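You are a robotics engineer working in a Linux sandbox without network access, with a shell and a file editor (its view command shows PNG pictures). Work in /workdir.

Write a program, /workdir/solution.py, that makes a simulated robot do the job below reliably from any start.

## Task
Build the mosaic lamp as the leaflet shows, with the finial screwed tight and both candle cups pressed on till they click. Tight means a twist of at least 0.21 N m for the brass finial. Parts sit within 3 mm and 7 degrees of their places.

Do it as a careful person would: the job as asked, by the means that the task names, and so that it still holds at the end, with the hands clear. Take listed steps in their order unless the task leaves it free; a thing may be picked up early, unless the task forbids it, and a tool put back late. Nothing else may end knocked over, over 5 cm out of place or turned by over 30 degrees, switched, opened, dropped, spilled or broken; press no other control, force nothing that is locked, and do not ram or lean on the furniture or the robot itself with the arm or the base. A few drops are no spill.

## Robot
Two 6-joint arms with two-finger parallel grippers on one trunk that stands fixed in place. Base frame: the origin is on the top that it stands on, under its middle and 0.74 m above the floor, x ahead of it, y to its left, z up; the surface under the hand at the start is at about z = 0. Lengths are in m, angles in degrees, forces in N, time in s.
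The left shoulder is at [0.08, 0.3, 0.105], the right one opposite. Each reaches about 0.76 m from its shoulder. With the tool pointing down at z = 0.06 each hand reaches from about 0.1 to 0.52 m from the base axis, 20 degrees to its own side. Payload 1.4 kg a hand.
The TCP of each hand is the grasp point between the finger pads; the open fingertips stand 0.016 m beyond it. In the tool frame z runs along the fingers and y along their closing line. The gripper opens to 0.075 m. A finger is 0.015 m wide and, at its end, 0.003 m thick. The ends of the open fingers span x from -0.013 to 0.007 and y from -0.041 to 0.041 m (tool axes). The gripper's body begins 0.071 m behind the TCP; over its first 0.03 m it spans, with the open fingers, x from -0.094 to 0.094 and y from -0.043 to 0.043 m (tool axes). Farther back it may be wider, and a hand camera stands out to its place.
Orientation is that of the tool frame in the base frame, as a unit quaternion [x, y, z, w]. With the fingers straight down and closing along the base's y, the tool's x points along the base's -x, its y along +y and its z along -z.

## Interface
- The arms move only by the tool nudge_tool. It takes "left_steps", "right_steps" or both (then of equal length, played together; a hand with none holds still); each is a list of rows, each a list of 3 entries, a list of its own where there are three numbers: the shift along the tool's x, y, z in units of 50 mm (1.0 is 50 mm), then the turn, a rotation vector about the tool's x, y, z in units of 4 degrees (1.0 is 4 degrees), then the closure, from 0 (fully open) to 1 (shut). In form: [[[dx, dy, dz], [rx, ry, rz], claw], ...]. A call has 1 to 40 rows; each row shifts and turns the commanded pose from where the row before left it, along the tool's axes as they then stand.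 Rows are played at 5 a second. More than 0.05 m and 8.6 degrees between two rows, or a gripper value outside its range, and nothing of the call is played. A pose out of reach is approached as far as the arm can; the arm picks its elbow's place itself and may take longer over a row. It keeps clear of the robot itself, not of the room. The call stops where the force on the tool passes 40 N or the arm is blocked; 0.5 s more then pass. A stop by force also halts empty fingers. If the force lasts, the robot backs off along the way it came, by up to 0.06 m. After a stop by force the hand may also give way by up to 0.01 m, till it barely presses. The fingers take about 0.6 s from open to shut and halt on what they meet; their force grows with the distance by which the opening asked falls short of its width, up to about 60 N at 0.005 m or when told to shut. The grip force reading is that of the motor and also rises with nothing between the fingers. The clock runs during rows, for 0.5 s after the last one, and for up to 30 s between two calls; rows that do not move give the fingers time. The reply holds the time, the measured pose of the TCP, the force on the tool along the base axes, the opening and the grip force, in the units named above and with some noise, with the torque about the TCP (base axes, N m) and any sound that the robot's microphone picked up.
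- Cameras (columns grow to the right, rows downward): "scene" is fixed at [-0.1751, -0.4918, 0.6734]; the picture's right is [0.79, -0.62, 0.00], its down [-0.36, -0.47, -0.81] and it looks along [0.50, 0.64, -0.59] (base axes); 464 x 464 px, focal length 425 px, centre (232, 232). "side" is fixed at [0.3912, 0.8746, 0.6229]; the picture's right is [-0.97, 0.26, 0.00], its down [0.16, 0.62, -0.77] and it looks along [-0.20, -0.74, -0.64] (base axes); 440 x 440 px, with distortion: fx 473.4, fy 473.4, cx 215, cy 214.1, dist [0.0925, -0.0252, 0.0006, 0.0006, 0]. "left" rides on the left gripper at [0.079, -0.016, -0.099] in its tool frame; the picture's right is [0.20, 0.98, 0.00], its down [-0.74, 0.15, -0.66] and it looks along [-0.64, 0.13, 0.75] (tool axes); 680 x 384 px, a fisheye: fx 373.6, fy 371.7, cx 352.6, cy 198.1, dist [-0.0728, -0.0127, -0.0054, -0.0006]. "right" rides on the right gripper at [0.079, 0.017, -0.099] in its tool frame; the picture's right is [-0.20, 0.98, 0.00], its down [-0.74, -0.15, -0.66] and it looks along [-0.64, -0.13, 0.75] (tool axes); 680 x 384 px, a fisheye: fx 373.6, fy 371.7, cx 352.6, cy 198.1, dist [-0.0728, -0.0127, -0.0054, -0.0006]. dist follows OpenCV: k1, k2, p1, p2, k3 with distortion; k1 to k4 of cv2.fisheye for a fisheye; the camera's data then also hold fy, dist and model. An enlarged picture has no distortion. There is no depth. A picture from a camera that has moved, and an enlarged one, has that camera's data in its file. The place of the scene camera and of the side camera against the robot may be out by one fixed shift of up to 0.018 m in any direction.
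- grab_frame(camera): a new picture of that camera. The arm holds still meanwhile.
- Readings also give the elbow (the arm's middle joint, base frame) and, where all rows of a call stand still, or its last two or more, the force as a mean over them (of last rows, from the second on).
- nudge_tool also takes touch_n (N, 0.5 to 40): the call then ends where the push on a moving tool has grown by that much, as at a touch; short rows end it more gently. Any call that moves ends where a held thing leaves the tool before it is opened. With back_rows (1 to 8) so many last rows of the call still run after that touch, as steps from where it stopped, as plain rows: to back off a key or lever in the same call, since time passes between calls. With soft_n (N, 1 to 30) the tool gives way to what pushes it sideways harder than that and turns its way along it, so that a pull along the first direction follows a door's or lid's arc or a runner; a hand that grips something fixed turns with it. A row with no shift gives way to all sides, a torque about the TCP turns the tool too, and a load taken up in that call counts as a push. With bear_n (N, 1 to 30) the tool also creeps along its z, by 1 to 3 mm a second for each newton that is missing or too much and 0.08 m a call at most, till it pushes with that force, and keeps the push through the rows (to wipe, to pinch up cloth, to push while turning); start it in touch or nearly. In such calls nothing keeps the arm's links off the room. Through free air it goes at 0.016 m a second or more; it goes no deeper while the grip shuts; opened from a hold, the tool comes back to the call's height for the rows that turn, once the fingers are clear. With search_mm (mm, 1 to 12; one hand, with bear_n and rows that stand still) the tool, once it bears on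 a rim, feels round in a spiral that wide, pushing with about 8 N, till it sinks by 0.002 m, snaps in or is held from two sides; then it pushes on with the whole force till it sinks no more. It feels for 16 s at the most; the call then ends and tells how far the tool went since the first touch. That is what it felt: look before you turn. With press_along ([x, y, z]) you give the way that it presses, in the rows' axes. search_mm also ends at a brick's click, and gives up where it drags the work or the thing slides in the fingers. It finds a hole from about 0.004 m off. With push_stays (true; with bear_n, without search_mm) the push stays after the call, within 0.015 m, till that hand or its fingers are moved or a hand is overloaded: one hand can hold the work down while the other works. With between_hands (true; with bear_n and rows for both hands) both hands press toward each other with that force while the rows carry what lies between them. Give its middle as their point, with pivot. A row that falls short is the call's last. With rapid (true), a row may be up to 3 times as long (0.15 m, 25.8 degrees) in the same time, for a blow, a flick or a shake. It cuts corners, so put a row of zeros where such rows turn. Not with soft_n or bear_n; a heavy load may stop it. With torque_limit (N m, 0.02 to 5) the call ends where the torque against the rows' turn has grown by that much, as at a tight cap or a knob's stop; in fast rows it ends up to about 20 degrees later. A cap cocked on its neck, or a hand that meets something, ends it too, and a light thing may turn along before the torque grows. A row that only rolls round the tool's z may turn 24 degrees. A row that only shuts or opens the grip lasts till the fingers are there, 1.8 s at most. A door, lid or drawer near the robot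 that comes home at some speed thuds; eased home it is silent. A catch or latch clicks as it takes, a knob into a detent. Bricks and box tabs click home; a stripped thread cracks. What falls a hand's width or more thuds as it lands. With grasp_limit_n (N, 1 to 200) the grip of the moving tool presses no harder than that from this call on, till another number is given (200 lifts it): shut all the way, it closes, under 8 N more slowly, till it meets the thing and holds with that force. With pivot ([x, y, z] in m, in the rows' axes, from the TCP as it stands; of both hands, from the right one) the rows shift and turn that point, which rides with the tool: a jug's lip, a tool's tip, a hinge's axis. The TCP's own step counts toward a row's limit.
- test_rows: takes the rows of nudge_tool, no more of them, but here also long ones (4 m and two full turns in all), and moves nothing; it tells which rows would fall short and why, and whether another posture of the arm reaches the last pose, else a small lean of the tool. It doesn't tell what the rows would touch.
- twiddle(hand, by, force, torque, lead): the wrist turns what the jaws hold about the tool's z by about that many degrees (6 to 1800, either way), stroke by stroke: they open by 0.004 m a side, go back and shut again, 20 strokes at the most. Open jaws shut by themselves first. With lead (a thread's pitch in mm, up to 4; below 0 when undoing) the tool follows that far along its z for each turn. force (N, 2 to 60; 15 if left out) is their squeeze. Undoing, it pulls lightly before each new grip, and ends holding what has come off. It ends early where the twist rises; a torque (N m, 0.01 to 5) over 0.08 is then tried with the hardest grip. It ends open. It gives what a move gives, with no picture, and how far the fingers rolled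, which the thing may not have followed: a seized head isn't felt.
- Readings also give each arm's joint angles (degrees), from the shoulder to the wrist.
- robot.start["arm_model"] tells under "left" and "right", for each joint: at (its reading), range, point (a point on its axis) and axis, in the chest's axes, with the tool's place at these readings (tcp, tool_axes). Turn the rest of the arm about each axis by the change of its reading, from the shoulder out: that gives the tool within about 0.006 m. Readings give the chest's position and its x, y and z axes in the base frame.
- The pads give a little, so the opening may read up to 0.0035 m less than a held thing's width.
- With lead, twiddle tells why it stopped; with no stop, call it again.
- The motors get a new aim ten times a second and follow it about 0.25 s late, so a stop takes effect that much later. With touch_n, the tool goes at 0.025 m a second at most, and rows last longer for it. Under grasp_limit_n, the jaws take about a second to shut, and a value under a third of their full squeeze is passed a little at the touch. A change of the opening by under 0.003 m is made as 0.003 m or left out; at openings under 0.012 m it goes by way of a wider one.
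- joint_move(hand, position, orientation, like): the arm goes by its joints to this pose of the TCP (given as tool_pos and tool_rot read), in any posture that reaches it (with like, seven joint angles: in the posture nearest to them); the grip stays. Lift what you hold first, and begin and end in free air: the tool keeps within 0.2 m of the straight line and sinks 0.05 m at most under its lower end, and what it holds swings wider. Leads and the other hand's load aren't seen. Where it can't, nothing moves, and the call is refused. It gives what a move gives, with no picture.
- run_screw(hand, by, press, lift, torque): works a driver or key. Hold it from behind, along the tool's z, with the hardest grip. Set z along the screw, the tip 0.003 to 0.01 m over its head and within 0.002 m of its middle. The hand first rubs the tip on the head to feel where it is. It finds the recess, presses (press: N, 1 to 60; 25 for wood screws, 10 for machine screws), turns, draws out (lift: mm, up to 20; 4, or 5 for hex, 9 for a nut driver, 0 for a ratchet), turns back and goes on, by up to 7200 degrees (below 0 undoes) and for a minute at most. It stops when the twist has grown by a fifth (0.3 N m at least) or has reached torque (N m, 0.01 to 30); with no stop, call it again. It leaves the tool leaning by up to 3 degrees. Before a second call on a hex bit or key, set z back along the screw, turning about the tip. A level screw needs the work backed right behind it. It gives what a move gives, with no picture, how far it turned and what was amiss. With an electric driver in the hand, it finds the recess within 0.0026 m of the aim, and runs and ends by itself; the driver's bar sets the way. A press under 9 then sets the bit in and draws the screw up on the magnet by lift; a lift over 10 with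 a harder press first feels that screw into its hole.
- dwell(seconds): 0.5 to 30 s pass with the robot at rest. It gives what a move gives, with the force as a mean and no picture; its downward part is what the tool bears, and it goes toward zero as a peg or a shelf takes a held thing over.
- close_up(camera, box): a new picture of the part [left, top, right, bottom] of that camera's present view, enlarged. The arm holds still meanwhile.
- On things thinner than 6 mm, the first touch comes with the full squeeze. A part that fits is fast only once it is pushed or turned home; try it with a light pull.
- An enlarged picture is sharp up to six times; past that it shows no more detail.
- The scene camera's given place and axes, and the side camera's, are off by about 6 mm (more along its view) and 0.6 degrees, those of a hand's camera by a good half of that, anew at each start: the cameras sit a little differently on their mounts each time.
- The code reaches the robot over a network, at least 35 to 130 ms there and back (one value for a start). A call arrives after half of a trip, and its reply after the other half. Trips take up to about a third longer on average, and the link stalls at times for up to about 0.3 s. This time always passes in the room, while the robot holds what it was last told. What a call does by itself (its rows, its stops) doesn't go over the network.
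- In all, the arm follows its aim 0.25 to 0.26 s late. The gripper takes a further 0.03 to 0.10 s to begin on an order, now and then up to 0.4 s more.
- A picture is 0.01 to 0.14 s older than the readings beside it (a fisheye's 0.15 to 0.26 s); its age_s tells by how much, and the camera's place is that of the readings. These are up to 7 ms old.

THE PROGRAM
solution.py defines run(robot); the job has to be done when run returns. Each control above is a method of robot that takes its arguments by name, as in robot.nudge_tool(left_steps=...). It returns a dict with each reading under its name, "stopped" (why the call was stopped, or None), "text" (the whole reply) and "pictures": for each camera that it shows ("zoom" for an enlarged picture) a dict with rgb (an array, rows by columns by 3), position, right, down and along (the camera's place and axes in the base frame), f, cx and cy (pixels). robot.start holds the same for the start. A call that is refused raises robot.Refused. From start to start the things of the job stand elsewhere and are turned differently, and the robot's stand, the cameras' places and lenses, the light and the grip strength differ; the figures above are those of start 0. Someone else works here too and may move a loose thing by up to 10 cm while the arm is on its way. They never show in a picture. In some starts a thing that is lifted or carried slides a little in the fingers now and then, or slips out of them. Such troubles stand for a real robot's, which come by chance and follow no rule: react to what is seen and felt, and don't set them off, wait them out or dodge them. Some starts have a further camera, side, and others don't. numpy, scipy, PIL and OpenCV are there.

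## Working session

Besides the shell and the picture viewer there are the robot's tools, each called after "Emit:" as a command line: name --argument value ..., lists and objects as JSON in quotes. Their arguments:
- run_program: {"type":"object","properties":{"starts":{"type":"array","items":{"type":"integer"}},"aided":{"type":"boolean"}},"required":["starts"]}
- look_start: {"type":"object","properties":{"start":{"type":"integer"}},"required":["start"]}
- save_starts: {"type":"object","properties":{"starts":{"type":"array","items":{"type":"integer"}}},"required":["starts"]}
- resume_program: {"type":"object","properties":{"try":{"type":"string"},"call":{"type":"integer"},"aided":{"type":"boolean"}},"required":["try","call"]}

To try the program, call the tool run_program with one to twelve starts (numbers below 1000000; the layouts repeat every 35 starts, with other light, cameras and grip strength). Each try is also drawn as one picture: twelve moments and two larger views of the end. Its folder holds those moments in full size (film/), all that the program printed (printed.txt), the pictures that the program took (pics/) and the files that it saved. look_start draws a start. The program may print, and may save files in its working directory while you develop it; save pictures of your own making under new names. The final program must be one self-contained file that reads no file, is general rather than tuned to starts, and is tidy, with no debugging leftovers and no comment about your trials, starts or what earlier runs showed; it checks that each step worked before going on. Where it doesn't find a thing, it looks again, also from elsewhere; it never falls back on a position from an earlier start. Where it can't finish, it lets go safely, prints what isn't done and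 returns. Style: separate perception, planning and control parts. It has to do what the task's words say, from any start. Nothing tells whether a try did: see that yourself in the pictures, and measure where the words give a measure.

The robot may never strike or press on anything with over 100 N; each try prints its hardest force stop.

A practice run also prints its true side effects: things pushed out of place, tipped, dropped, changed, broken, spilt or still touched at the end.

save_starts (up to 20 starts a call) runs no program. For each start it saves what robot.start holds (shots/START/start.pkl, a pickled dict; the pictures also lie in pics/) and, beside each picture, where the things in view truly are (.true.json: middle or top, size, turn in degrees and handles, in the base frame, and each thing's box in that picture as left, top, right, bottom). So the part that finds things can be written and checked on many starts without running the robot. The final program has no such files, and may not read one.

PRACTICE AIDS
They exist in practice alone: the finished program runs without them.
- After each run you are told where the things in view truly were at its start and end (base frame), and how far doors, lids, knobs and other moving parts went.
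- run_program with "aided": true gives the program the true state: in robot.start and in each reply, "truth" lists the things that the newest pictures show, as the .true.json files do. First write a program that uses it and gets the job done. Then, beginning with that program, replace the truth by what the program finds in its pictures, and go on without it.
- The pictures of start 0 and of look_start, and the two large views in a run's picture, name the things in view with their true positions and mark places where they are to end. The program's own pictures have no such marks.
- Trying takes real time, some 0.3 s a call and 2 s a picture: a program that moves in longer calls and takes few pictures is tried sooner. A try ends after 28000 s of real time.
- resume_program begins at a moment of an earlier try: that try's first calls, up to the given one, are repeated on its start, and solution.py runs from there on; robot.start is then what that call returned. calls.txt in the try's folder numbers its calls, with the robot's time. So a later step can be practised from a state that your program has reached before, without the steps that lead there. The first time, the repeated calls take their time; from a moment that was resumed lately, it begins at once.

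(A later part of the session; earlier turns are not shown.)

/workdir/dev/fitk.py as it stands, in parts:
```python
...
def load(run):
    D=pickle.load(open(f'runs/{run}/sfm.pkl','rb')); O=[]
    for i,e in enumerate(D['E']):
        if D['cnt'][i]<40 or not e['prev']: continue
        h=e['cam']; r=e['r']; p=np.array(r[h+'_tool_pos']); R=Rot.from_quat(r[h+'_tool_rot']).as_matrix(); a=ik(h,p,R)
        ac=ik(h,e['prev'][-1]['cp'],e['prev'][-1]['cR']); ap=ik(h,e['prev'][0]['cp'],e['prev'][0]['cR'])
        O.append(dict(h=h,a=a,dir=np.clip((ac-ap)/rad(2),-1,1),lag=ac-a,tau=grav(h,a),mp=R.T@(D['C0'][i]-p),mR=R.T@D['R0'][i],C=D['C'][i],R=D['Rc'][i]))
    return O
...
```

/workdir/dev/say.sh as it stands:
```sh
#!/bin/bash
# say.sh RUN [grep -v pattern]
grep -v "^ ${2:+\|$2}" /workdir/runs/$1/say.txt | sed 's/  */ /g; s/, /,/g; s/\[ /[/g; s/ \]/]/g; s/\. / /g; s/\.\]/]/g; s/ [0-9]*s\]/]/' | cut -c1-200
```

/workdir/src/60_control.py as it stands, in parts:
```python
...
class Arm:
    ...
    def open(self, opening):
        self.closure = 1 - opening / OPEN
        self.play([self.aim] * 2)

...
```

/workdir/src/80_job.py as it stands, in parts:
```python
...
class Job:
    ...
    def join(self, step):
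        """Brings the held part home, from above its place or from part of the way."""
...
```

```bash
cd /workdir && dev/say.sh 023_start32 'twist\|turned\|press \|above' | sed -n '/step 6 /,$p' | head -50; echo; dev/say.sh 023_start211 | sed -n '/step 9 /,$p' | head -20; cat > dev/trace.py <<'E'
import pickle,sys
L=pickle.load(open(f'/workdir/runs/{sys.argv[1]}/log.pkl','rb')); key=sys.argv[2]; a,b=map(int,sys.argv[3:5])
M={e[1]:e for e in L['ev'] if e[0]=='move'}
for n,name,k,r in L['calls']:
    if a<=n<=b:
        m=M.get(n); s='' if not m else f"{m[2]} tcp {(m[3]['tool'][:3,3]*1e3).round().astype(int).tolist()} open {r[m[2]+'_opening']} F {r[m[2]+'_contact_force']}"
        print(n,name[:5],s,[(x['centre'],x['tilt']) for x in r.get('truth',[]) if key in x['name'] and x['centre'][2]<float(sys.argv[5] if len(sys.argv)>5 else 9)],[(e[2],round(e[3],2)) for e in L['ev'] if e[0]=='fit' and e[1]==n][:6])
E
```

```text
[382] == step 6 cup real 1799
[384] anyhow cup right 0 -25 0.28 0.28
[392] shut 0.057 [0.3 -0.2 0.3 0.1 -0.1 0.1]
[393] aside [331.8 112.7 3.3] 0.006888
[398] lowered [-1.2 1.1 3.8 -0.2 -0.3 0.2] [-1.1 1.6 3.4]
[401] plan cup right 0 17 0.32 0.77
[409] shut 0.0567 [-0.8 -0.5 -1.6 -0.3 0 -0.1]
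[410] TEXT stopped in row 6 (right hand): the held thing left the tool; the commanded pose is now the measured one
[410] TROUBLE the part slipped out of the fingers [333,107,3,-117,2]
[416] confirm cup False 0.7009 0.7032 [329 108.8 6.4]
[431] settle [(0,513),(0,510),(0,513),(0,511),(180,60),(180,-11),(180,-10),(180,60)] [0.7,0.65,0.71,0.7]
[431] found cup [330 110.2 17.8] 0.05003 [333,107,4,-117,0]
[431] plan cup right 0 17 0.14 0.77
[440] shut 0.0549 [-0.8 -1 0.4 -0.1 0.1 -0.1]
[445] raw grip [1.9 0.4 -2.3 -0.3 0.2 0.1] 0.6779 2.58
[445] grip [1.1 0.3 -1.1 -0.2 0.1 0.2] opening 0.0549
[445] base True ['bracket','collar','bell','foot','blue bead'] [-0.7 -0.3 -0.1] from foot [-0.5 -80 118.7]
[450] lowered [-0.1 -0.2 -0 0.1 -0.4 -0] [-0.9 0 0.5]
[455] TEXT heard: snap
[461] placed 1 [-0.5 -0.5 0.8 0.2 -0 -0] [284,-150,120,-156,0]
[461] == step 7 cup real 2085
[463] plan cup right 0 14 0.66 0.65
[471] shut 0 [1 0.8 -1.4 0.3 -0.2 0.1]
[471] TROUBLE the fingers did not close on the cup [182,-351,-12,72,44]
[491] settle [(123,17),(132,50),(128,-27),(57,-220),(48,65),(52,-240)] [0.83]
[516] settle [(95,-117),(85,-116)] []
[645] settle [(131,42),(127,58),(128,68),(49,-116),(53,-100),(52,-102)] [0.62]
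[692] settle [(115,73),(116,147),(119,331),(65,-112),(64,-105),(61,-98)] [0.67,0.66,0.67,0.68]
[714] settle [(27,-416),(29,-413),(29,-416),(153,-215),(151,-221),(151,-220)] []
[760] settle [(29,-375),(53,8),(151,-199),(127,-158)] [0.55,0.61]
[783] settle [(117,25),(123,248),(121,221),(63,-90),(57,-74),(59,-51)] [0.67,0.67,0.67]
[863] TROUBLE the cup is nowhere to be seen [284,-150,120,-156,0]
[867] placed 0 [-0 0 -0 0 0 0] [284,-150,120,-156,0]
[872] placed 0 [0 0 -0 0 0 0] [284,-150,120,-156,0]
[877] placed 0 [-0 0 -0 0 0 0] [284,-150,120,-156,0]
[900] settle [(84,-172),(96,-289)] []
[920] settle [(117,-64),(63,-273)] [0.56]
[978] settle [(95,-112),(85,-120)] []
[1018] settle [(116,-9),(64,-121)] []
[1064] settle [(114,-254),(57,28),(66,-333),(123,-158)] [0.61,0.61]
[1100] settle [(128,71),(126,71),(93,23),(52,-102),(54,-101),(87,-106)] [0.63]
[1157] settle [(29,-428),(118,-277),(46,-184),(151,-218),(62,-282),(134,-181)] []
[1209] settle [(118,198),(119,245),(62,-83),(61,-73)] [0.65,0.66,0.69]
[1269] settle [(32,-392),(148,-191)] []

[442] == step 9 candle real 2145
[442] plan candle left 0 25 0.79 0.66
[450] shut 0 [0.7 -0.5 -0.1 0.1 0.1 0]
[450] TROUBLE the fingers did not close on the candle [291,-52,4,-85,0]
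[456] confirm candle False 0.7424 0.3154 [290 -52.7 4.4]
[473] settle [(0,401),(0,403),(0,404),(0,406),(180,416),(180,417),(180,417),(180,416)] [0.88,0.83,0.86,0.86]
[473] found candle [290.3 -52.5 15.6] 179.7 [291,-52,4,-85,0]
[473] TROUBLE no hand can reach the candle [291,-52,4,-85,0]
[473] TROUBLE no hand can reach the candle [291,-52,4,-85,0]
[473] TROUBLE no hand can reach the candle [291,-52,4,-85,0]
[473] TROUBLE no hand can reach the candle [291,-52,4,-85,0]
[473] TROUBLE no hand can reach the candle [291,-52,4,-85,0]
[473] TROUBLE no hand can reach the candle [291,-52,4,-85,0]
[473] TROUBLE no hand can reach the candle [291,-52,4,-85,0]
```

```bash
cd /workdir && python3 dev/trace.py 023_start32 cup 463 478 0.1 | cut -c1-230; python3 dev/trace.py 023_start211 votive 443 473 0.1 | cut -c1-200 | grep -v "nudge.*0.07"; H=400 PLAIN=1 python3 dev/fits.py /tmp/a.png 023_start211 456,463,468,473 023_start32 $(python3 - <<'E'
import pickle
L=pickle.load(open('/workdir/runs/023_start32/log.pkl','rb'))
print(','.join([str(c[0]) for c in L['calls'] if 675<c[0]<=692 and c[1]=='close_up'][-4:]))
E
)
```

```text
463 test_  [([0.165, -0.39, 0.018], 0)] []
464 nudge right tcp [162, -388, 88] open 0.0749 F [0.6, -1.5, 1.4] [([0.165, -0.39, 0.018], 0)] []
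465 nudge right tcp [162, -389, 88] open 0.0749 F [0.3, 0.8, 0.1] [([0.165, -0.39, 0.018], 0)] []
466 close  [([0.165, -0.39, 0.018], 0)] [('cup', 0.73), ('cup', 0.27), ('cup', 0.72), ('cup', 0.29), ('cup', 0.29)]
467 nudge right tcp [161, -388, 87] open 0.07 F [-0.1, 0.0, 0.4] [([0.165, -0.39, 0.018], 0)] []
468 nudge right tcp [158, -389, 40] open 0.07 F [-0.7, -0.5, 2.0] [([0.173, -0.34, 0.021], 20)] []
469 nudge right tcp [164, -388, 36] open 0.07 F [-0.6, 0.0, -0.3] [([0.174, -0.339, 0.02], 15)] []
470 nudge right tcp [162, -389, 33] open 0.07 F [0.0, -0.2, 0.9] [([0.172, -0.34, 0.022], 28)] []
471 nudge right tcp [163, -387, 31] open 0.0 F [0.0, -1.6, 0.1] [([0.182, -0.351, 0.022], 44)] []
472 nudge right tcp [163, -388, 31] open 0.0696 F [-0.6, -0.8, -0.7] [([0.181, -0.337, 0.022], 44)] []
473 nudge right tcp [164, -387, 86] open 0.0696 F [-0.7, 0.4, -0.8] [([0.181, -0.337, 0.022], 44)] []
474 nudge right tcp [165, -387, 87] open 0.0745 F [0.3, 0.5, -1.3] [([0.181, -0.337, 0.022], 44)] []
475 nudge right tcp [165, -387, 87] open 0.0745 F [-0.6, 0.3, 0.0] [([0.181, -0.337, 0.022], 44)] []
476 grab_  [([0.181, -0.337, 0.022], 44)] [('candle', 0.69), ('candle', 0.53), ('shade', 0.58), ('shade', 0.62), ('bracket', 0.47), ('foot', 0.57)]
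477 close  [([0.181, -0.337, 0.022], 44)] [('new cup', 0.24)]
478 close  [([0.181, -0.337, 0.022], 44)] [('fallen cup', 0.57)]
445 close  [([0.285, -0.144, 0.02], 0)] [('candle', 0.75), ('candle', 0.41), ('candle', 0.42), ('candle', 0.75), ('candle', 0.75)]
446 nudge left tcp [282, -144, 93] open 0.0513 F [-0.8, 0.5, -0.2] [([0.285, -0.144, 0.02], 0)] []
447 nudge left tcp [282, -144, 43] open 0.0513 F [-0.6, -0.3, 0.0] [([0.291, -0.052, 0.02], 0)] []
448 nudge left tcp [282, -142, 37] open 0.0513 F [-0.1, -0.8, 0.6] [([0.291, -0.052, 0.02], 0)] []
449 nudge left tcp [281, -142, 35] open 0.0513 F [-0.3, -0.8, 0.9] [([0.291, -0.052, 0.02], 0)] []
450 nudge left tcp [281, -143, 36] open 0.0 F [0.7, -0.7, -0.9] [([0.291, -0.052, 0.02], 0)] []
451 nudge left tcp [281, -143, 36] open 0.0504 F [1.4, -0.4, 0.4] [([0.291, -0.052, 0.02], 0)] []
452 nudge left tcp [283, -145, 93] open 0.0504 F [-2.7, 4.5, -1.6] [([0.291, -0.052, 0.02], 0)] []
455 grab_  [([0.291, -0.052, 0.02], 0)] [('shade', 0.45), ('shade', 0.52), ('new candle', 0.66), ('new candle', 0.29), ('new candle', 0.15)]
456 close  [([0.291, -0.052, 0.02], 0)] [('new candle', 0.74)]
457 close  [([0.291, -0.052, 0.02], 0)] [('fallen candle', 0.74)]
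458 close  [([0.291, -0.052, 0.02], 0)] [('candle', 0.88)]
462 grab_  [([0.291, -0.052, 0.02], 0)] [('shade', 0.61), ('shade', 0.47), ('bracket', 0.44), ('collar', 0.53), ('blue bead', 0.63), ('bell', 0.55)]
463 close  [([0.291, -0.052, 0.02], 0)] [('fallen candle', 0.7), ('candle', 0.83)]
467 grab_  [([0.291, -0.052, 0.02], 0)] [('shade', 0.52), ('shade', 0.41), ('cup', 0.48), ('bracket', 0.48)]
468 close  [([0.291, -0.052, 0.02], 0)] [('fallen candle', 0.75), ('candle', 0.86)]
472 grab_  [([0.291, -0.052, 0.02], 0)] [('candle', 0.45), ('cup', 0.68), ('shade', 0.46), ('shade', 0.58), ('bell', 0.49), ('foot', 0.62)]
473 close  [([0.291, -0.052, 0.02], 0)] [('fallen candle', 0.74), ('candle', 0.86)]
```

View /tmp/a.png

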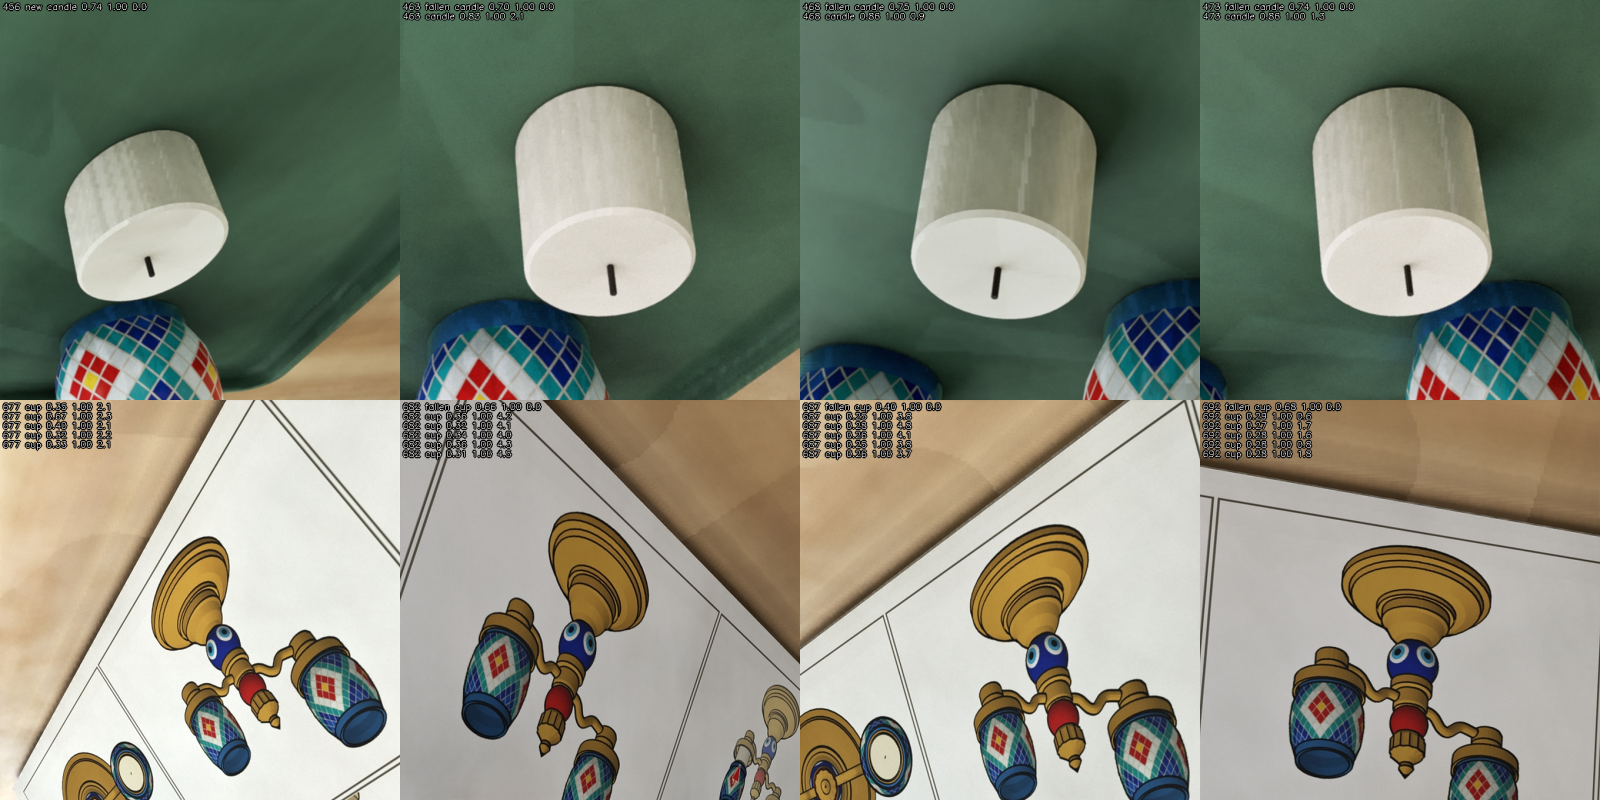

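```bash
cd /workdir && H=420 python3 dev/fits.py /tmp/a.png 023_start32 $(python3 - <<'E'
import pickle
L=pickle.load(open('/workdir/runs/023_start32/log.pkl','rb'))
print(','.join([str(c[0]) for c in L['calls'] if (478<=c[0]<=491 or 628<=c[0]<=645) and c[1]=='close_up']))
E
) 023_start211 456,457; sed -n 1,151p src/20_shapes.py
```

```text
# ======================================================================================
# Geometry: solids and the edges that they show
# ======================================================================================

class Lathe:
    """A solid of revolution about z.

    The profile lists (radius, height) in mm, from the bottom outward, upward and inward.
    A third number marks a corner that shows as an edge, and says how round it is, in mm.
    """
    CELL, BORDER = 0.1 * MM, 6 * MM

    def __init__(self, profile, x=0.0, blur=0.1):
        self.origin = np.array([x * MM, 0, 0])
        self.corners = np.array([corner[:2] for corner in profile]) * MM
        self.blur = blur * MM
        self.radius, self.top = self.corners.max(0)
        self.bottom = self.corners[:, 1].min()
        circle = np.linspace(0, 2 * np.pi, 16, endpoint=False)
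        self.hull = self.origin + np.array([(r * np.cos(angle), r * np.sin(angle), z)
                                            for r, z in self.corners for angle in circle])
        sides = np.roll(self.corners, -1, 0) - self.corners
        normals = unit(sides[:, ::-1] * [1, -1])
        rings, walls = [], []
        for i, (r, z) in enumerate(self.corners):
            sharp = len(profile[i]) > 2
            for angle in np.linspace(0, 2 * np.pi, int(2 * np.pi * r / MM), endpoint=False):
                rings.append([r, z, angle, *normals[i - 1], *normals[i], sharp,
                              profile[i][2] * MM if sharp else self.blur])
                rings[-1].append(i)  #DEV
            count = round(length(sides[i]) / MM) if normals[i, 0] > 0.05 else 0
            for share in (np.arange(count) + 0.5) / max(count, 1):
                walls.append([*(self.corners[i] + share * sides[i]), *normals[i]])
                walls[-1].append(i + share)  #DEV
        self.rings, self.walls = np.array(rings).T, np.array(walls).T
        self.tags, self.rings, self.walls = (self.rings[-1], self.walls[-1]), self.rings[:-1], self.walls[:-1]  #DEV
        size = (self.corners.max(0) - [0, self.bottom] + 2 * self.BORDER) / self.CELL
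        solid = np.zeros(size[::-1].astype(int), np.uint8)
        outline = (self.corners - [0, self.bottom] + self.BORDER) / self.CELL
        outline[self.corners[:, 0] == 0, 0] = 0
        cv2.fillPoly(solid, [outline.round().astype(np.int32)], 1)
        self.depths = self.CELL * (cv2.distanceTransform(1 - solid, cv2.DIST_L2, 5)
                                   - cv2.distanceTransform(solid, cv2.DIST_L2, 5))

    def distance(self, points):
        """Distance from the surface, below 0 inside; it levels off at BORDER."""
        x, y, z = np.moveaxis(points - self.origin, -1, 0)
        rows, columns = self.depths.shape
        row = np.clip((z - self.bottom + self.BORDER) / self.CELL + 0.5, 0, rows - 1)
        column = np.clip((np.hypot(x, y) + self.BORDER) / self.CELL + 0.5, 0, columns - 1)
        return self.depths[row.astype(int), column.astype(int)]

    def edges(self, eye):
        """Rows of point, direction and blur along the edges and the outline seen from eye."""
        x, y, height = eye - self.origin
        away, bearing = max(np.hypot(x, y), 1e-6), np.arctan2(y, x)
        r, z, angle, r1, z1, r2, z2, sharp, blur = self.rings
        out, up = away * np.cos(angle - bearing) - r, height - z
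        before, after = r1 * out + z1 * up > 0, r2 * out + z2 * up > 0
        cos, sin = np.cos(angle), np.sin(angle)
        found = [np.c_[r * cos, r * sin, z, -sin, cos, 0 * r, blur]
                 [np.where(sharp > 0, before | after, before != after)]]
        tags = [self.tags[0][np.where(sharp > 0, before | after, before != after)]]  #DEV
        r, z, nr, nz = self.walls
        grazing = (nr * r - nz * (height - z)) / (nr * away)
        for side in (-1, 1):
            angle = bearing + side * np.arccos(np.clip(grazing, -1, 1))
            cos, sin = np.cos(angle), np.sin(angle)
            found.append(np.c_[r * cos, r * sin, z, -nz * cos, -nz * sin, nr,
                               0 * r + self.blur][abs(grazing) < 1])
            tags.append(self.tags[1][abs(grazing) < 1])  #DEV
        found = np.vstack(found)
        found[:, :3] += self.origin
        found = np.c_[found, np.concatenate(tags) + 100 * self.number]  #DEV
        return found

    def hides(self, points, eye, margin):
        """Which points the solid, grown by margin, hides from the eye."""
        centre = self.origin + UP * (self.top + self.bottom) / 2
        extent = np.hypot(self.radius, (self.top - self.bottom) / 2) + abs(margin)
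        rays = unit(eye - points)
        middle = ((centre - points) * rays).sum(1)
        miss = np.linalg.norm(points + rays * middle[:, None] - centre, axis=1)
        half = np.sqrt(np.maximum(extent ** 2 - miss ** 2, 0))
        near = np.maximum(middle - half, 3 * abs(margin))
        far = np.minimum(middle + half, np.linalg.norm(eye - points, axis=1))
        hit = far > near
        steps = near[hit, None] + np.outer((far - near)[hit], np.linspace(0, 1, 48) ** 1.5)
        hit[hit] = (self.distance(points[hit, None] + rays[hit, None] * steps[..., None])
                    < margin).any(1)
        return hit


class Block:
    """A convex solid, given by its corners in mm, and the lines on it that show as edges."""

    def __init__(self, corners, lines=(), spacing=1.0):
        self.hull = np.array(corners, float) * MM
        self.planes = np.unique(ConvexHull(self.hull).equations.round(7), axis=0)
        self.lines = np.reshape(
            [np.r_[(start + share * (end - start)) * MM, unit(end - start), 0.1 * MM]
             for start, end in np.array(lines, float)
             for share in np.linspace(0.1, 0.9, round(length(end - start) / spacing))], (-1, 7))
        self.lines = np.c_[self.lines, -np.ones(len(self.lines))]  #DEV

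    def edges(self, eye):
        return self.lines

    def hides(self, points, eye, margin):
        """Which points the solid, grown by margin, hides from the eye."""
        outside = points @ self.planes[:, :3].T + self.planes[:, 3] - margin
        leaving = (eye - points) @ self.planes[:, :3].T + 1e-15
        enter = np.where(leaving < 0, -outside / leaving, 0).max(1, initial=0)
        return enter < np.where(leaving > 0, -outside / leaving, 1).min(1, initial=1)


class Shape:
    """Solids that move as one.  It looks alike after each turn_period; 0 means round."""

    def __init__(self, *solids, turn_period=0.0):
        self.solids, self.turn_period = solids, turn_period
        self.hull = np.vstack([solid.hull for solid in solids])
        self.height = self.hull[:, 2].max()
        self.radius = np.hypot(*self.hull[:, :2].T).max()
        self.middle = UP * self.height / 2
        for k, solid in enumerate(solids): solid.number = k  #DEV

    def lowest(self, at):
        return apply(at, self.hull)[:, 2].min()

    def lying(self, tilt, bearing):
        """The pose in which it touches z = 0, tilted so, with its middle over the origin."""
        at = pose(turn=Rotation.from_euler("yz", [tilt, bearing]).as_matrix()) @ pose(-self.middle)
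        return moved(at, -UP * self.lowest(at))

    def standing(self, at):
        """The upright pose into which it settles from one in which it touches the ground."""
        return pose([*at[:2, 3], self.lowest(at)], UP * yaw_of(at))

    def edges(self, eye, most):
        found = thinned(np.vstack([solid.edges(eye) for solid in self.solids]), most)
        return found[~self.hides(found[:, :3], eye, -0.25 * MM)]

    def hides(self, points, eye, margin):
        return np.any([solid.hides(points, eye, margin) for solid in self.solids], axis=0)


def thinned(rows, most):
    return rows[np.linspace(0, len(rows) - 1, min(len(rows), most)).astype(int)]
```

View /tmp/a.png

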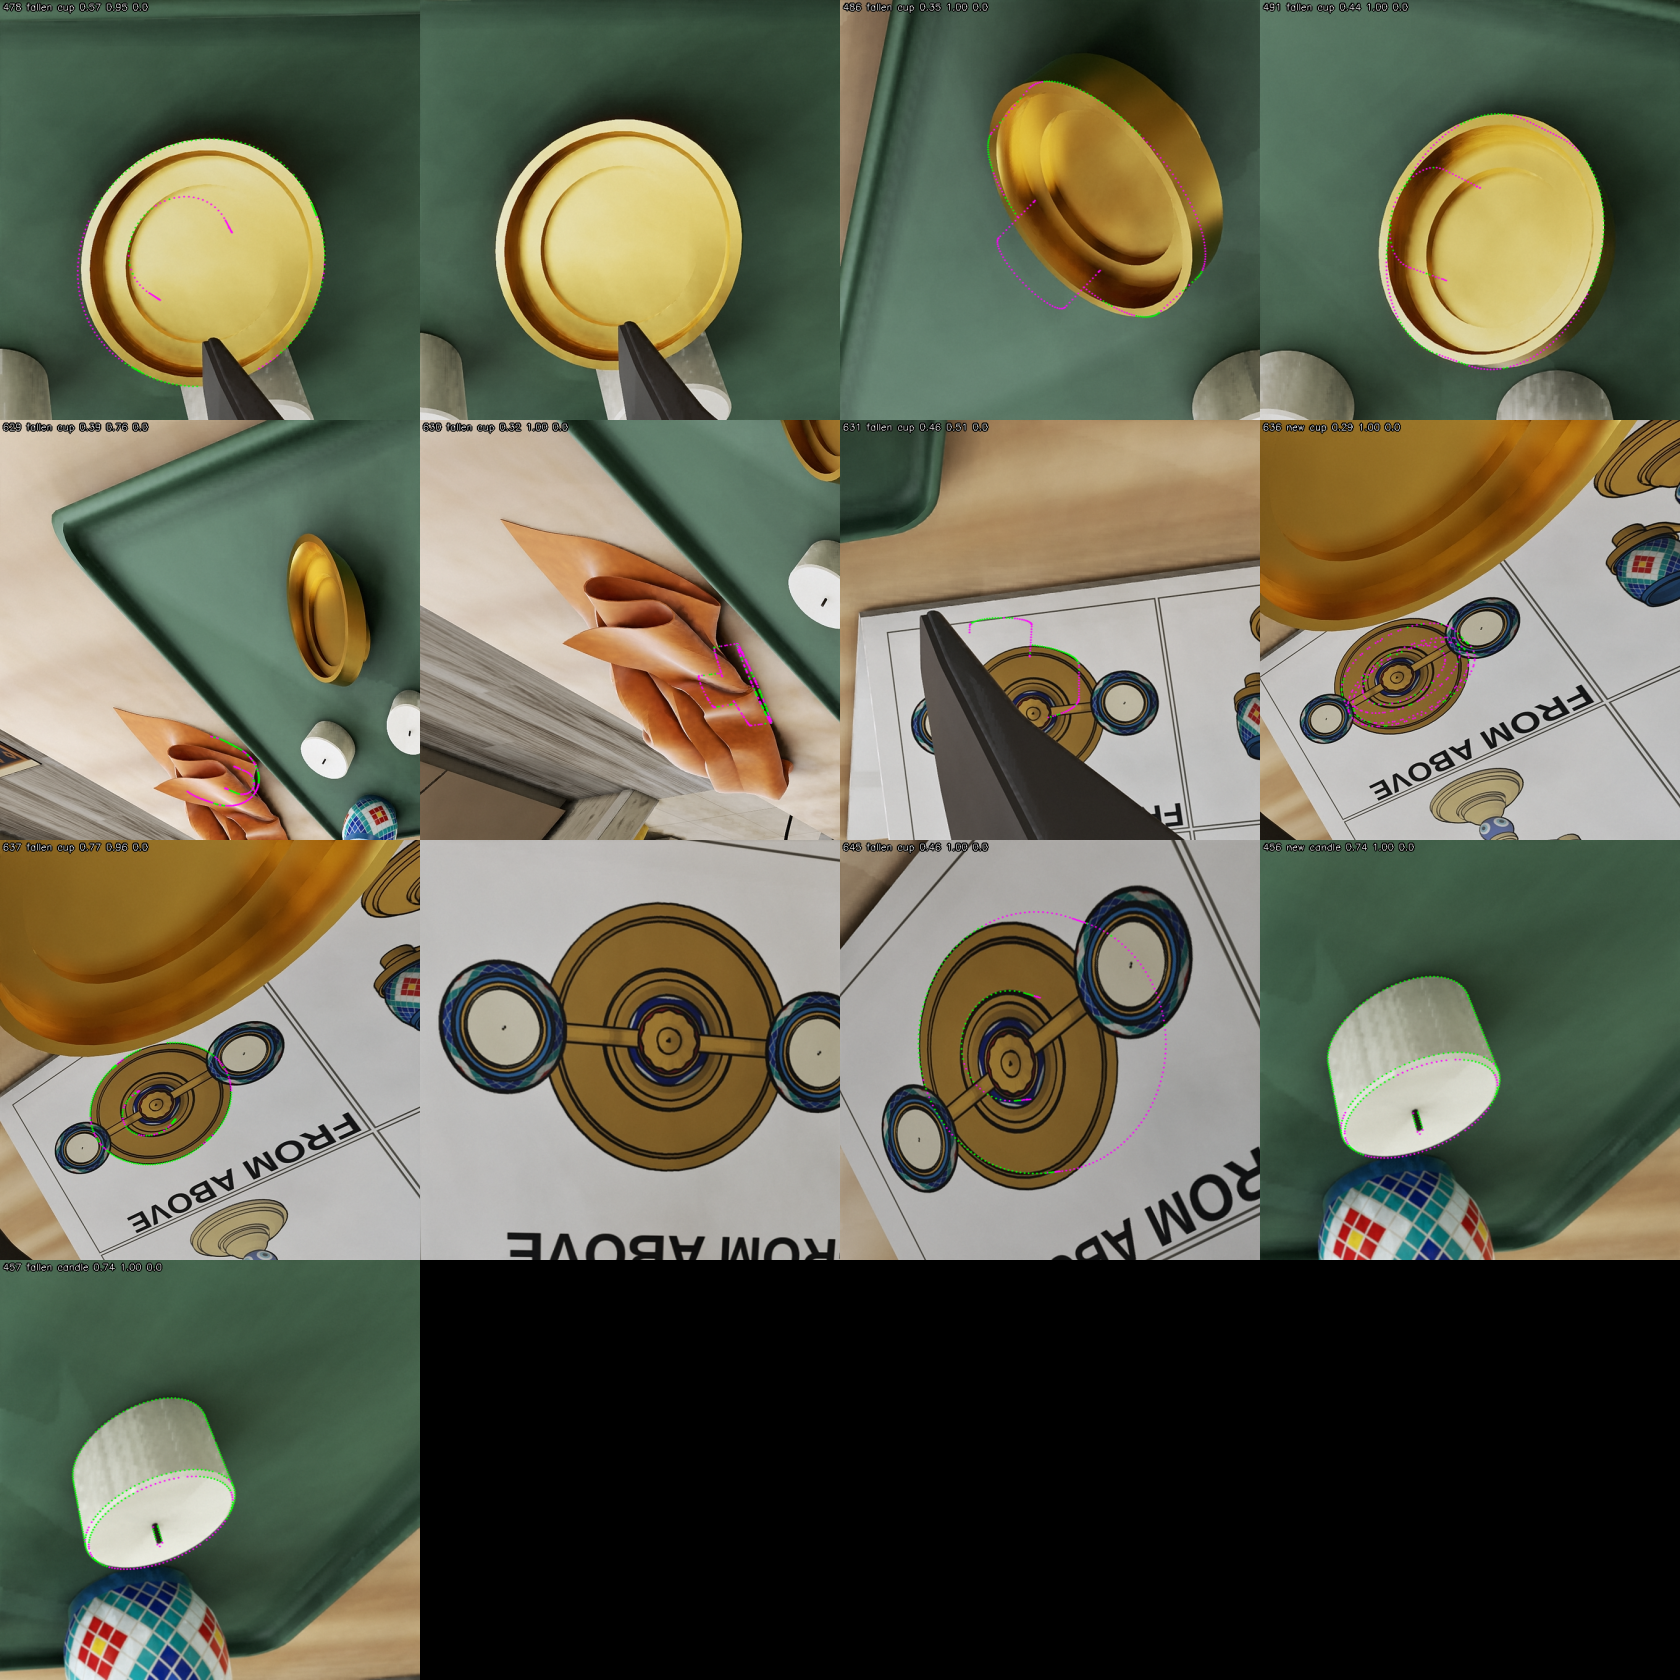

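```bash
cd /workdir && cat dev/t_fall.py dev/x_tipgo.py; grep -h "found\|settle" runs/01[2-9]*/say.txt runs/02[13]*/say.txt | grep -B1 "found" | sed 's/  */ /g; s/, /,/g' | grep -v "^--" | cut -c1-190 | head -70; sed -n 1,91p src/31_search.py
```

```text
exec(open('dev/lib.py').read()); exec(open('dev/fits.py').read().split('\n',2)[2])
import time
run=sys.argv[1]; L=log_of(run); ims=[]
def look_of(n):
    pic,cam,scr=context_of(run,n); h=L['C'][n][2]['camera']; q=[e[3]['q'] for e in L['ev'] if e[0]=='move' and e[2]==h and e[1]<n][-1]
    return Look(pic,_JOBS[run].scene.estimate.new_view(h,q),scr)
D={}
for s in [e[2].split() for e in L['ev'] if e[0]=='say' and 'DATA' in e[2]]: D.setdefault(int(s[3]),[]).append(s)
for i,S in D.items():
    looks=[look_of(int(s[5])) for s in S]; sc=_JOBS[run].scene; part=sc.parts[i]; c=np.array(S[0][6:9],float); poses=[]
    show=lambda at:'%.0f/%.0f%s'%(tilt_of(at)/DEG,np.arctan2(at[1,2],at[0,2])/DEG,((apply(at,part.shape.middle)-c)*1e3).round().astype(int))
    for s,look in zip(S,looks):
        t=time.time(); P=sc.fallen_places(look_of(int(s[4])),part); p=min(P+[c+.012],key=lambda p:length(p-c))
        F=sc.fallen_poses(look,part,p); poses+=F; print(part.kind,s[5],'%.1fs'%(time.time()-t),'%.2f'%_D['ev'][-1][3],*map(show,F))
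    t=time.time()
    for at in poses[::3]:
        for g in (at,at@pose(UP*part.shape.solids[0].top,(0,np.pi,0))): print('     ',show(g),['%.2f %.0f'%(f.score,f.evidence) for f in (sc.fit_freely(l,part,g,3) for l in looks) if f])
    if poses: sc.settle(looks,part,poses)
    print('  ->',part.mark and show(sc.place(part)),'true tilt',S[0][10],'%.1fs'%(time.time()-t))
    ims+=[draw(l.picture,[sc.fit(l,part,.1)] if part.mark else []) for l in looks]; part.mark=None
sheet(ims,'/tmp/a.png',H=280)

def dev_resume(job,k):
    dev_patch(job,k); sc=job.scene
    for step in STEPS[k:]:
        dev_checkpoint(job, step); part=sc.parts[step.part]
        angle={'blue bead':70,'red bead':70,'finial':70,'cup':50,'candle':70,'shade':60}.get(part.kind)
        if angle:
            try: dev_tip(job,part,angle)
            except Trouble as e: dev_say('TIP TROUBLE',e); job.let_go(.05)
        job.carry_out(step)
    job.withdraw()
[164 265s] found [252.9 195.9 4.9]
[230 373s] found [178.8 112.3 4.3]
[181 286s] found [282.5 -70.6 -0. ]
[155 251s] found [186.3 156.7 4.3]
[220 362s] found [186.1 156.8 4.4]
[270 449s] found [186. 156.5 4.3]
[337 562s] found [186. 156.5 4.2]
[384 649s] found [185.8 156.6 4.5]
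[443 759s] found [185.7 156.5 4.2]
[492 847s] found [185.7 156.7 4.4]
[204 308s] found bracket [254.2 197.4 4.6]
[120 179s] found blue bead [187.2 188.1 4.5]
[540 930s] found shade [ 280.8 -260.2 4.2]
[148 232s] found collar [303.4 195.6 4.4]
[560 1031s] found foot [282.3 -76.3 0.4]
[566 1039s] found candle [173.3 84.6 4.1]
[141 227s] found collar [360.4 169.2 4.3]
[361 684s] found foot [291.7 -69.3 0.8]
[640 1089s] found cup [189.3 104.8 5.9]
[418 758s] found cup [ 225.1 -136.3 5.3]
[432 766s] found cup [ 175.4 -203.8 5.6]
[455 801s] found shade [304.2 -39.7 4.4]
[425 767s] found cup [333.2 105.1 8.1]
[444 800s] found cup [328.5 107.2 6.2]
[466 836s] found cup [328.5 107. 5.9]
[522 917s] found cup [ 166.1 -391.6 6.7]
[103 178s] settle [(89,527),(88,265),(90,520),(90,526),(89,262),(91,263),(92,523),(90,262),(90,272),(91,521)] [0.82,0.71,0.8,0.84]
[103 178s] found shade [371.8 -22.7 31.3] 89.64 [373,-23,-8,66,90]
[144 273s] settle [(1,699),(82,-68),(0,702),(0,698),(0,704),(179,122),(98,-122),(180,121),(180,120),(180,117)] [0.7,0.8,0.79,0.8]
[144 273s] found shade [388.9 -30.5 38.3] 0.253 [390,-31,4,117,0]
[177 349s] settle [(77,41),(87,25),(92,40),(34,21),(60,88),(103,-90),(93,-91),(88,-101),(146,-79),(120,-29)] [0.53,0.55]
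[177 349s] found finial [214.5 343.2 27.9] 59.59 [226,327,-11,-160,119]
[215 424s] settle [(119,340),(120,340),(119,340),(52,26),(120,339),(10,73),(61,-9),(60,-45),(61,-2),(128,-92),(60,-12),(170,-28)] [0.78,0.82,0.83,0.77]
[215 424s] found finial [228. 361.5 15. ] 119.2 [229,360,-11,41,119]
[252 505s] settle [(0,27),(25,48),(120,367),(31,32),(37,10),(119,367),(30,64),(29,43),(119,367),(180,-40),(155,-24),(60,-18),(149,-67),(143,-72),(61,-25),(150,6),(151,2),(61,-22)] [0.78,0.79
[252 505s] found finial [243.8 376.7 15. ] 119.1 [245,374,-11,-144,119]
[297 597s] settle [(119,18),(61,20),(120,52),(60,62),(119,42),(72,401),(108,389),(125,32),(54,35),(61,30),(119,21),(60,55),(120,52),(61,34),(108,394),(72,410),(55,28),(126,39)] [0.76,0.74,0.
[297 597s] found blue bead [218.9 439.3 23.5] 72.46 [220,437,-8,53,72]
[333 668s] settle [(0,468),(92,112),(90,112),(0,469),(93,95),(88,104),(1,471),(92,109),(87,106),(1,463),(93,122),(97,103),(180,409),(88,110),(90,117),(180,412),(87,105),(92,91),(179,414),(88
[333 668s] found blue bead [235.1 421.1 21.1] 0.4226 [236,419,4,-113,0]
[365 756s] settle [(90,421),(89,366),(91,408),(89,337),(90,391),(87,264),(88,252),(93,366),(90,366),(91,419),(89,338),(91,395),(90,364),(93,307),(92,366),(87,266)] [0.71,0.78,0.8,0.79]
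[365 756s] found candle [ 325.2 -113.4 21.8] 90.05 [329,-118,-3,-131,90]
[424 910s] settle [(1,430),(0,444),(0,442),(0,432),(179,432),(180,428),(180,429),(180,428)] [0.8,0.74,0.75,0.75]
[424 910s] found candle [311. -97.2 23.8] 0.007987 [312,-99,4,66,0]
[457 986s] settle [(0,595),(0,595),(0,594),(0,595),(180,90),(180,-14),(180,66),(180,-13)] [0.8,0.75,0.63,0.69]
[457 986s] found cup [203. -35.6 19.2] 0.1918 [203,-39,4,31,0]
[488 1048s] settle [(90,345),(90,347),(90,345),(90,347),(90,346),(58,50),(90,347),(90,347),(85,56),(90,346),(90,347),(90,347),(90,345),(90,348),(90,352),(90,348),(90,347),(122,52),(90,346),(
[488 1048s] found red bead [255.7 521.8 17.9] 89.98 [256,520,-2,-141,90]
[523 1111s] settle [(127,285),(53,299),(30,68),(53,298),(127,283),(137,156),(127,286),(53,298),(53,300),(116,138),(49,299),(53,299),(127,281),(150,66),(127,285),(53,298),(43,118),(53,300),(1
[523 1111s] found red bead [234.2 516.1 18.3] 53.16 [235,515,-5,-149,127]
[557 1170s] settle [(0,435),(35,118),(35,115),(0,428),(92,116),(20,153),(0,429),(66,131),(119,134),(0,428),(64,143),(116,133),(180,380),(145,115),(145,106),(180,378),(88,102),(160,136),(180,
[557 1170s] found red bead [231.1 506.5 15.8] 0.2334 [232,505,4,-152,180]
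[97 153s] settle [(89,502),(88,270),(91,414),(89,279),(90,500),(89,251),(91,257),(92,433),(89,245),(91,499),(90,260),(91,503)] [0.84,0.76,0.71,0.77]
[97 153s] found shade [ 347.6 -289.7 31.3] 89.79 [353,-292,-4,25,90]
[149 255s] settle [(0,734),(0,734),(0,734),(0,735),(180,197),(180,159),(180,179),(180,201)] [0.75,0.79,0.77,0.82]
[149 255s] found shade [ 343.4 -283.5 38.7] 0.178 [349,-286,4,148,0]
[184 337s] settle [(119,371),(119,371),(119,372),(58,-22),(119,372),(120,372),(61,-57),(61,-66),(61,-72),(122,-79),(61,-65),(60,-64)] [0.77,0.84,0.81,0.84]
[184 337s] found finial [183.2 137.4 16. ] 119.2 [189,133,-11,143,119]
[222 419s] settle [(85,270),(85,272),(85,271),(85,270),(85,270),(85,271),(95,-111),(95,-140),(95,-127),(95,-129),(95,-124),(95,-108)] [0.73,0.81,0.73,0.69]
[222 419s] found finial [154.2 106.2 18.1] 85.04 [161,104,-2,-110,85]
[260 501s] settle [(85,290),(85,290),(85,290),(85,290),(28,0),(85,289),(95,-125),(95,-112),(95,-110),(95,-124),(152,-106),(95,-105)] [0.73,0.82,0.73,0.68]
[260 501s] found finial [152.8 115.8 18.2] 84.92 [159,114,-2,-110,85]
[311 604s] settle [(72,394),(38,75),(38,63),(113,-7),(121,35),(59,56),(108,380),(142,58),(142,58),(67,-7),(59,51),(121,43)] [0.73,0.76,0.71,0.73]
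[311 604s] found blue bead [189.8 208.7 23. ] 72.32 [196,206,-8,-7,108]
[346 686s] settle [(0,414),(90,84),(89,75),(0,414),(97,66),(83,69),(1,413),(126,72),(71,59),(1,418),(126,66),(85,83),(180,370),(90,73),(91,68),(180,374),(83,59),(97,67),(179,374),(54,81),(10
[346 686s] found blue bead [177.7 191.6 21. ] 0.07033 [184,189,4,-98,180]
[385 783s] settle [(91,309),(88,175),(88,174),(94,213),(91,309),(91,264),(90,309),(88,193),(86,207),(89,175),(92,308),(92,310),(86,174),(89,174),(89,308),(90,267),(92,263),(94,266)] [0.67,0.
[385 783s] found candle [ 255.5 -338. 21.6] 90.68 [261,-344,-3,10,90]
[422 857s] settle [(1,424),(12,414),(11,353),(0,420),(0,420),(0,420),(3,272),(3,273),(179,405),(168,325),(169,316),(180,407),(180,407),(180,407),(177,407),(177,406)] [0.74,0.72,0.72,0.8]
[422 857s] found candle [ 275.3 -367.5 23.8] 0.09348 [280,-370,4,-68,0]
# ======================================================================================
# Perception: searching a picture for parts
# ======================================================================================

SEARCH_CELL = 0.03
COLOUR_OF = {"blue bead": "blue", "red bead": "red", "candle": "white", "shade": "blue"}


def spots_near(camera, distance):
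    """The middles of the table's cells that lie within a distance of a camera."""
    spots = np.array(list(product(np.arange(0.06, 0.56, SEARCH_CELL),
                                  np.arange(-0.72, 0.73, SEARCH_CELL), [0])))
    return spots[np.linalg.norm(spots - camera[:3, 3], axis=1) < distance]


def colour_mask(picture, colour):
    red, green, blue = np.moveaxis(cv2.blur(picture.rgb, (3, 3)) + np.float32(6), 2, 0)
    return {"brass": (blue < 0.62 * green) & (red > 0.85 * green) & (red < 2.2 * green),
            "blue": (blue > 1.3 * red) & (blue > 1.05 * green),
            "red": (red > 1.8 * green) & (red > 1.8 * blue),
            "white": (green > 70) & (blue > 0.66 * red) & (red > 0.8 * green)}[colour]


def outline_match(picture, camera, shape, at, placings):
    """How well edges back the outline that a shape has at a pose, for placings near that."""
    edges = shape.edges(apply(inverse(at), camera[:3, 3]), 90)
    seen = inverse(camera) @ placings
    points, along = (np.einsum("kij,nj->nki", seen[:, :3, :3], edges[:, i:i + 3]) for i in (0, 3))
    pixels = picture.project(points + seen[:, :3, 3])
    ahead = picture.project(points + seen[:, :3, 3] + MM * along) - pixels
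    strength = picture.edge_strength(pixels, unit(ahead[..., ::-1] * [1, -1]), 1.5)
    return (strength / (strength + 0.6)).mean(0)


def matches(picture, camera, kind, spots, stances):
    """Poses of a part's core near the spots, in each of the stances, with how well they match
    the picture in colour and outline; the best first."""
    core, back, found = Shape(SHAPES[kind].solids[0]), inverse(camera), []
    mask = colour_mask(picture, COLOUR_OF.get(kind, "brass")).astype(np.float32)
    probes = core.middle + 0.75 * (thinned(core.hull, 23) - core.middle)
    share = 0.6 if kind == "candle" else 0.35
    steps = np.arange(-SEARCH_CELL / 2, SEARCH_CELL / 2, 2 * MM)
    cell = np.array(list(product(steps, steps, [0])))
    in_view = picture.shows(apply(back, spots + core.middle), -20)
    for spot, stance in product(spots[in_view], stances):
        pixels = picture.project(apply(back, (spot + cell)[:, None] + apply(stance, probes)))
        hits = cv2.remap(mask, pixels.astype(np.float32), None, cv2.INTER_NEAREST)
        coloured = hits.mean(1) > share
        if coloured.any():
            placings = np.tile(stance, (coloured.sum(), 1, 1))
            placings[:, :3, 3] += spot + cell[coloured]
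            match = outline_match(picture, camera, core, moved(stance, spot), placings)
            found.append((match.max(), placings[match.argmax()]))
    return [at for match, at in sorted(found, key=lambda entry: -entry[0]) if match > 0.22]


def apart(poses, point, spacing, most):
    """The first few poses in which a point of a shape lies apart from where it did before."""
    taken = []
    for at in poses:
        if all(length(apply(at, point) - apply(other, point)) > spacing for other in taken):
            taken.append(at)
        if len(taken) == most:
            break
    return taken


def likely_places(picture, camera, kind, spots, is_vacant):
    """The likeliest upright poses of a part near the given spots."""
    def whole_match(at):
        return outline_match(picture, camera, shape, at, at[None])[0]

    shape = SHAPES[kind]
    radius, turns = shape.solids[0].radius, np.arange(0, shape.turn_period or DEG, 3 * DEG)
    vacant = (at for at in matches(picture, camera, kind, spots, [np.eye(4)])
              if is_vacant(at[:3, 3], radius))
    poses = [max((moved(at, 0, yaw * UP) for yaw in turns), key=whole_match)
             for at in apart(vacant, shape.middle, 1.6 * radius, 10)]
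    return sorted(poses, key=whole_match, reverse=True)[:3]


def fit_fingers(picture, hand, opening):
    """Fits the tool's pose in its own camera's frame, by the fingers' outline."""
    shape, mount = gripper_shape(opening), CAMERA_MOUNT[hand]
    across, along = np.arange(-7, 7.1, 0.7) * MM, np.arange(-14, 14.1, 1.4) * MM
    placings = np.array([pose(mount[:3, :3] @ shift) for shift in product(across, across, along)])
    match = outline_match(picture, mount, shape, np.eye(4), placings)
    return fit_shape(picture, shape, inverse(mount) @ placings[match.argmax()],
                     covariance(5 * MM, 0.3 * DEG))
```

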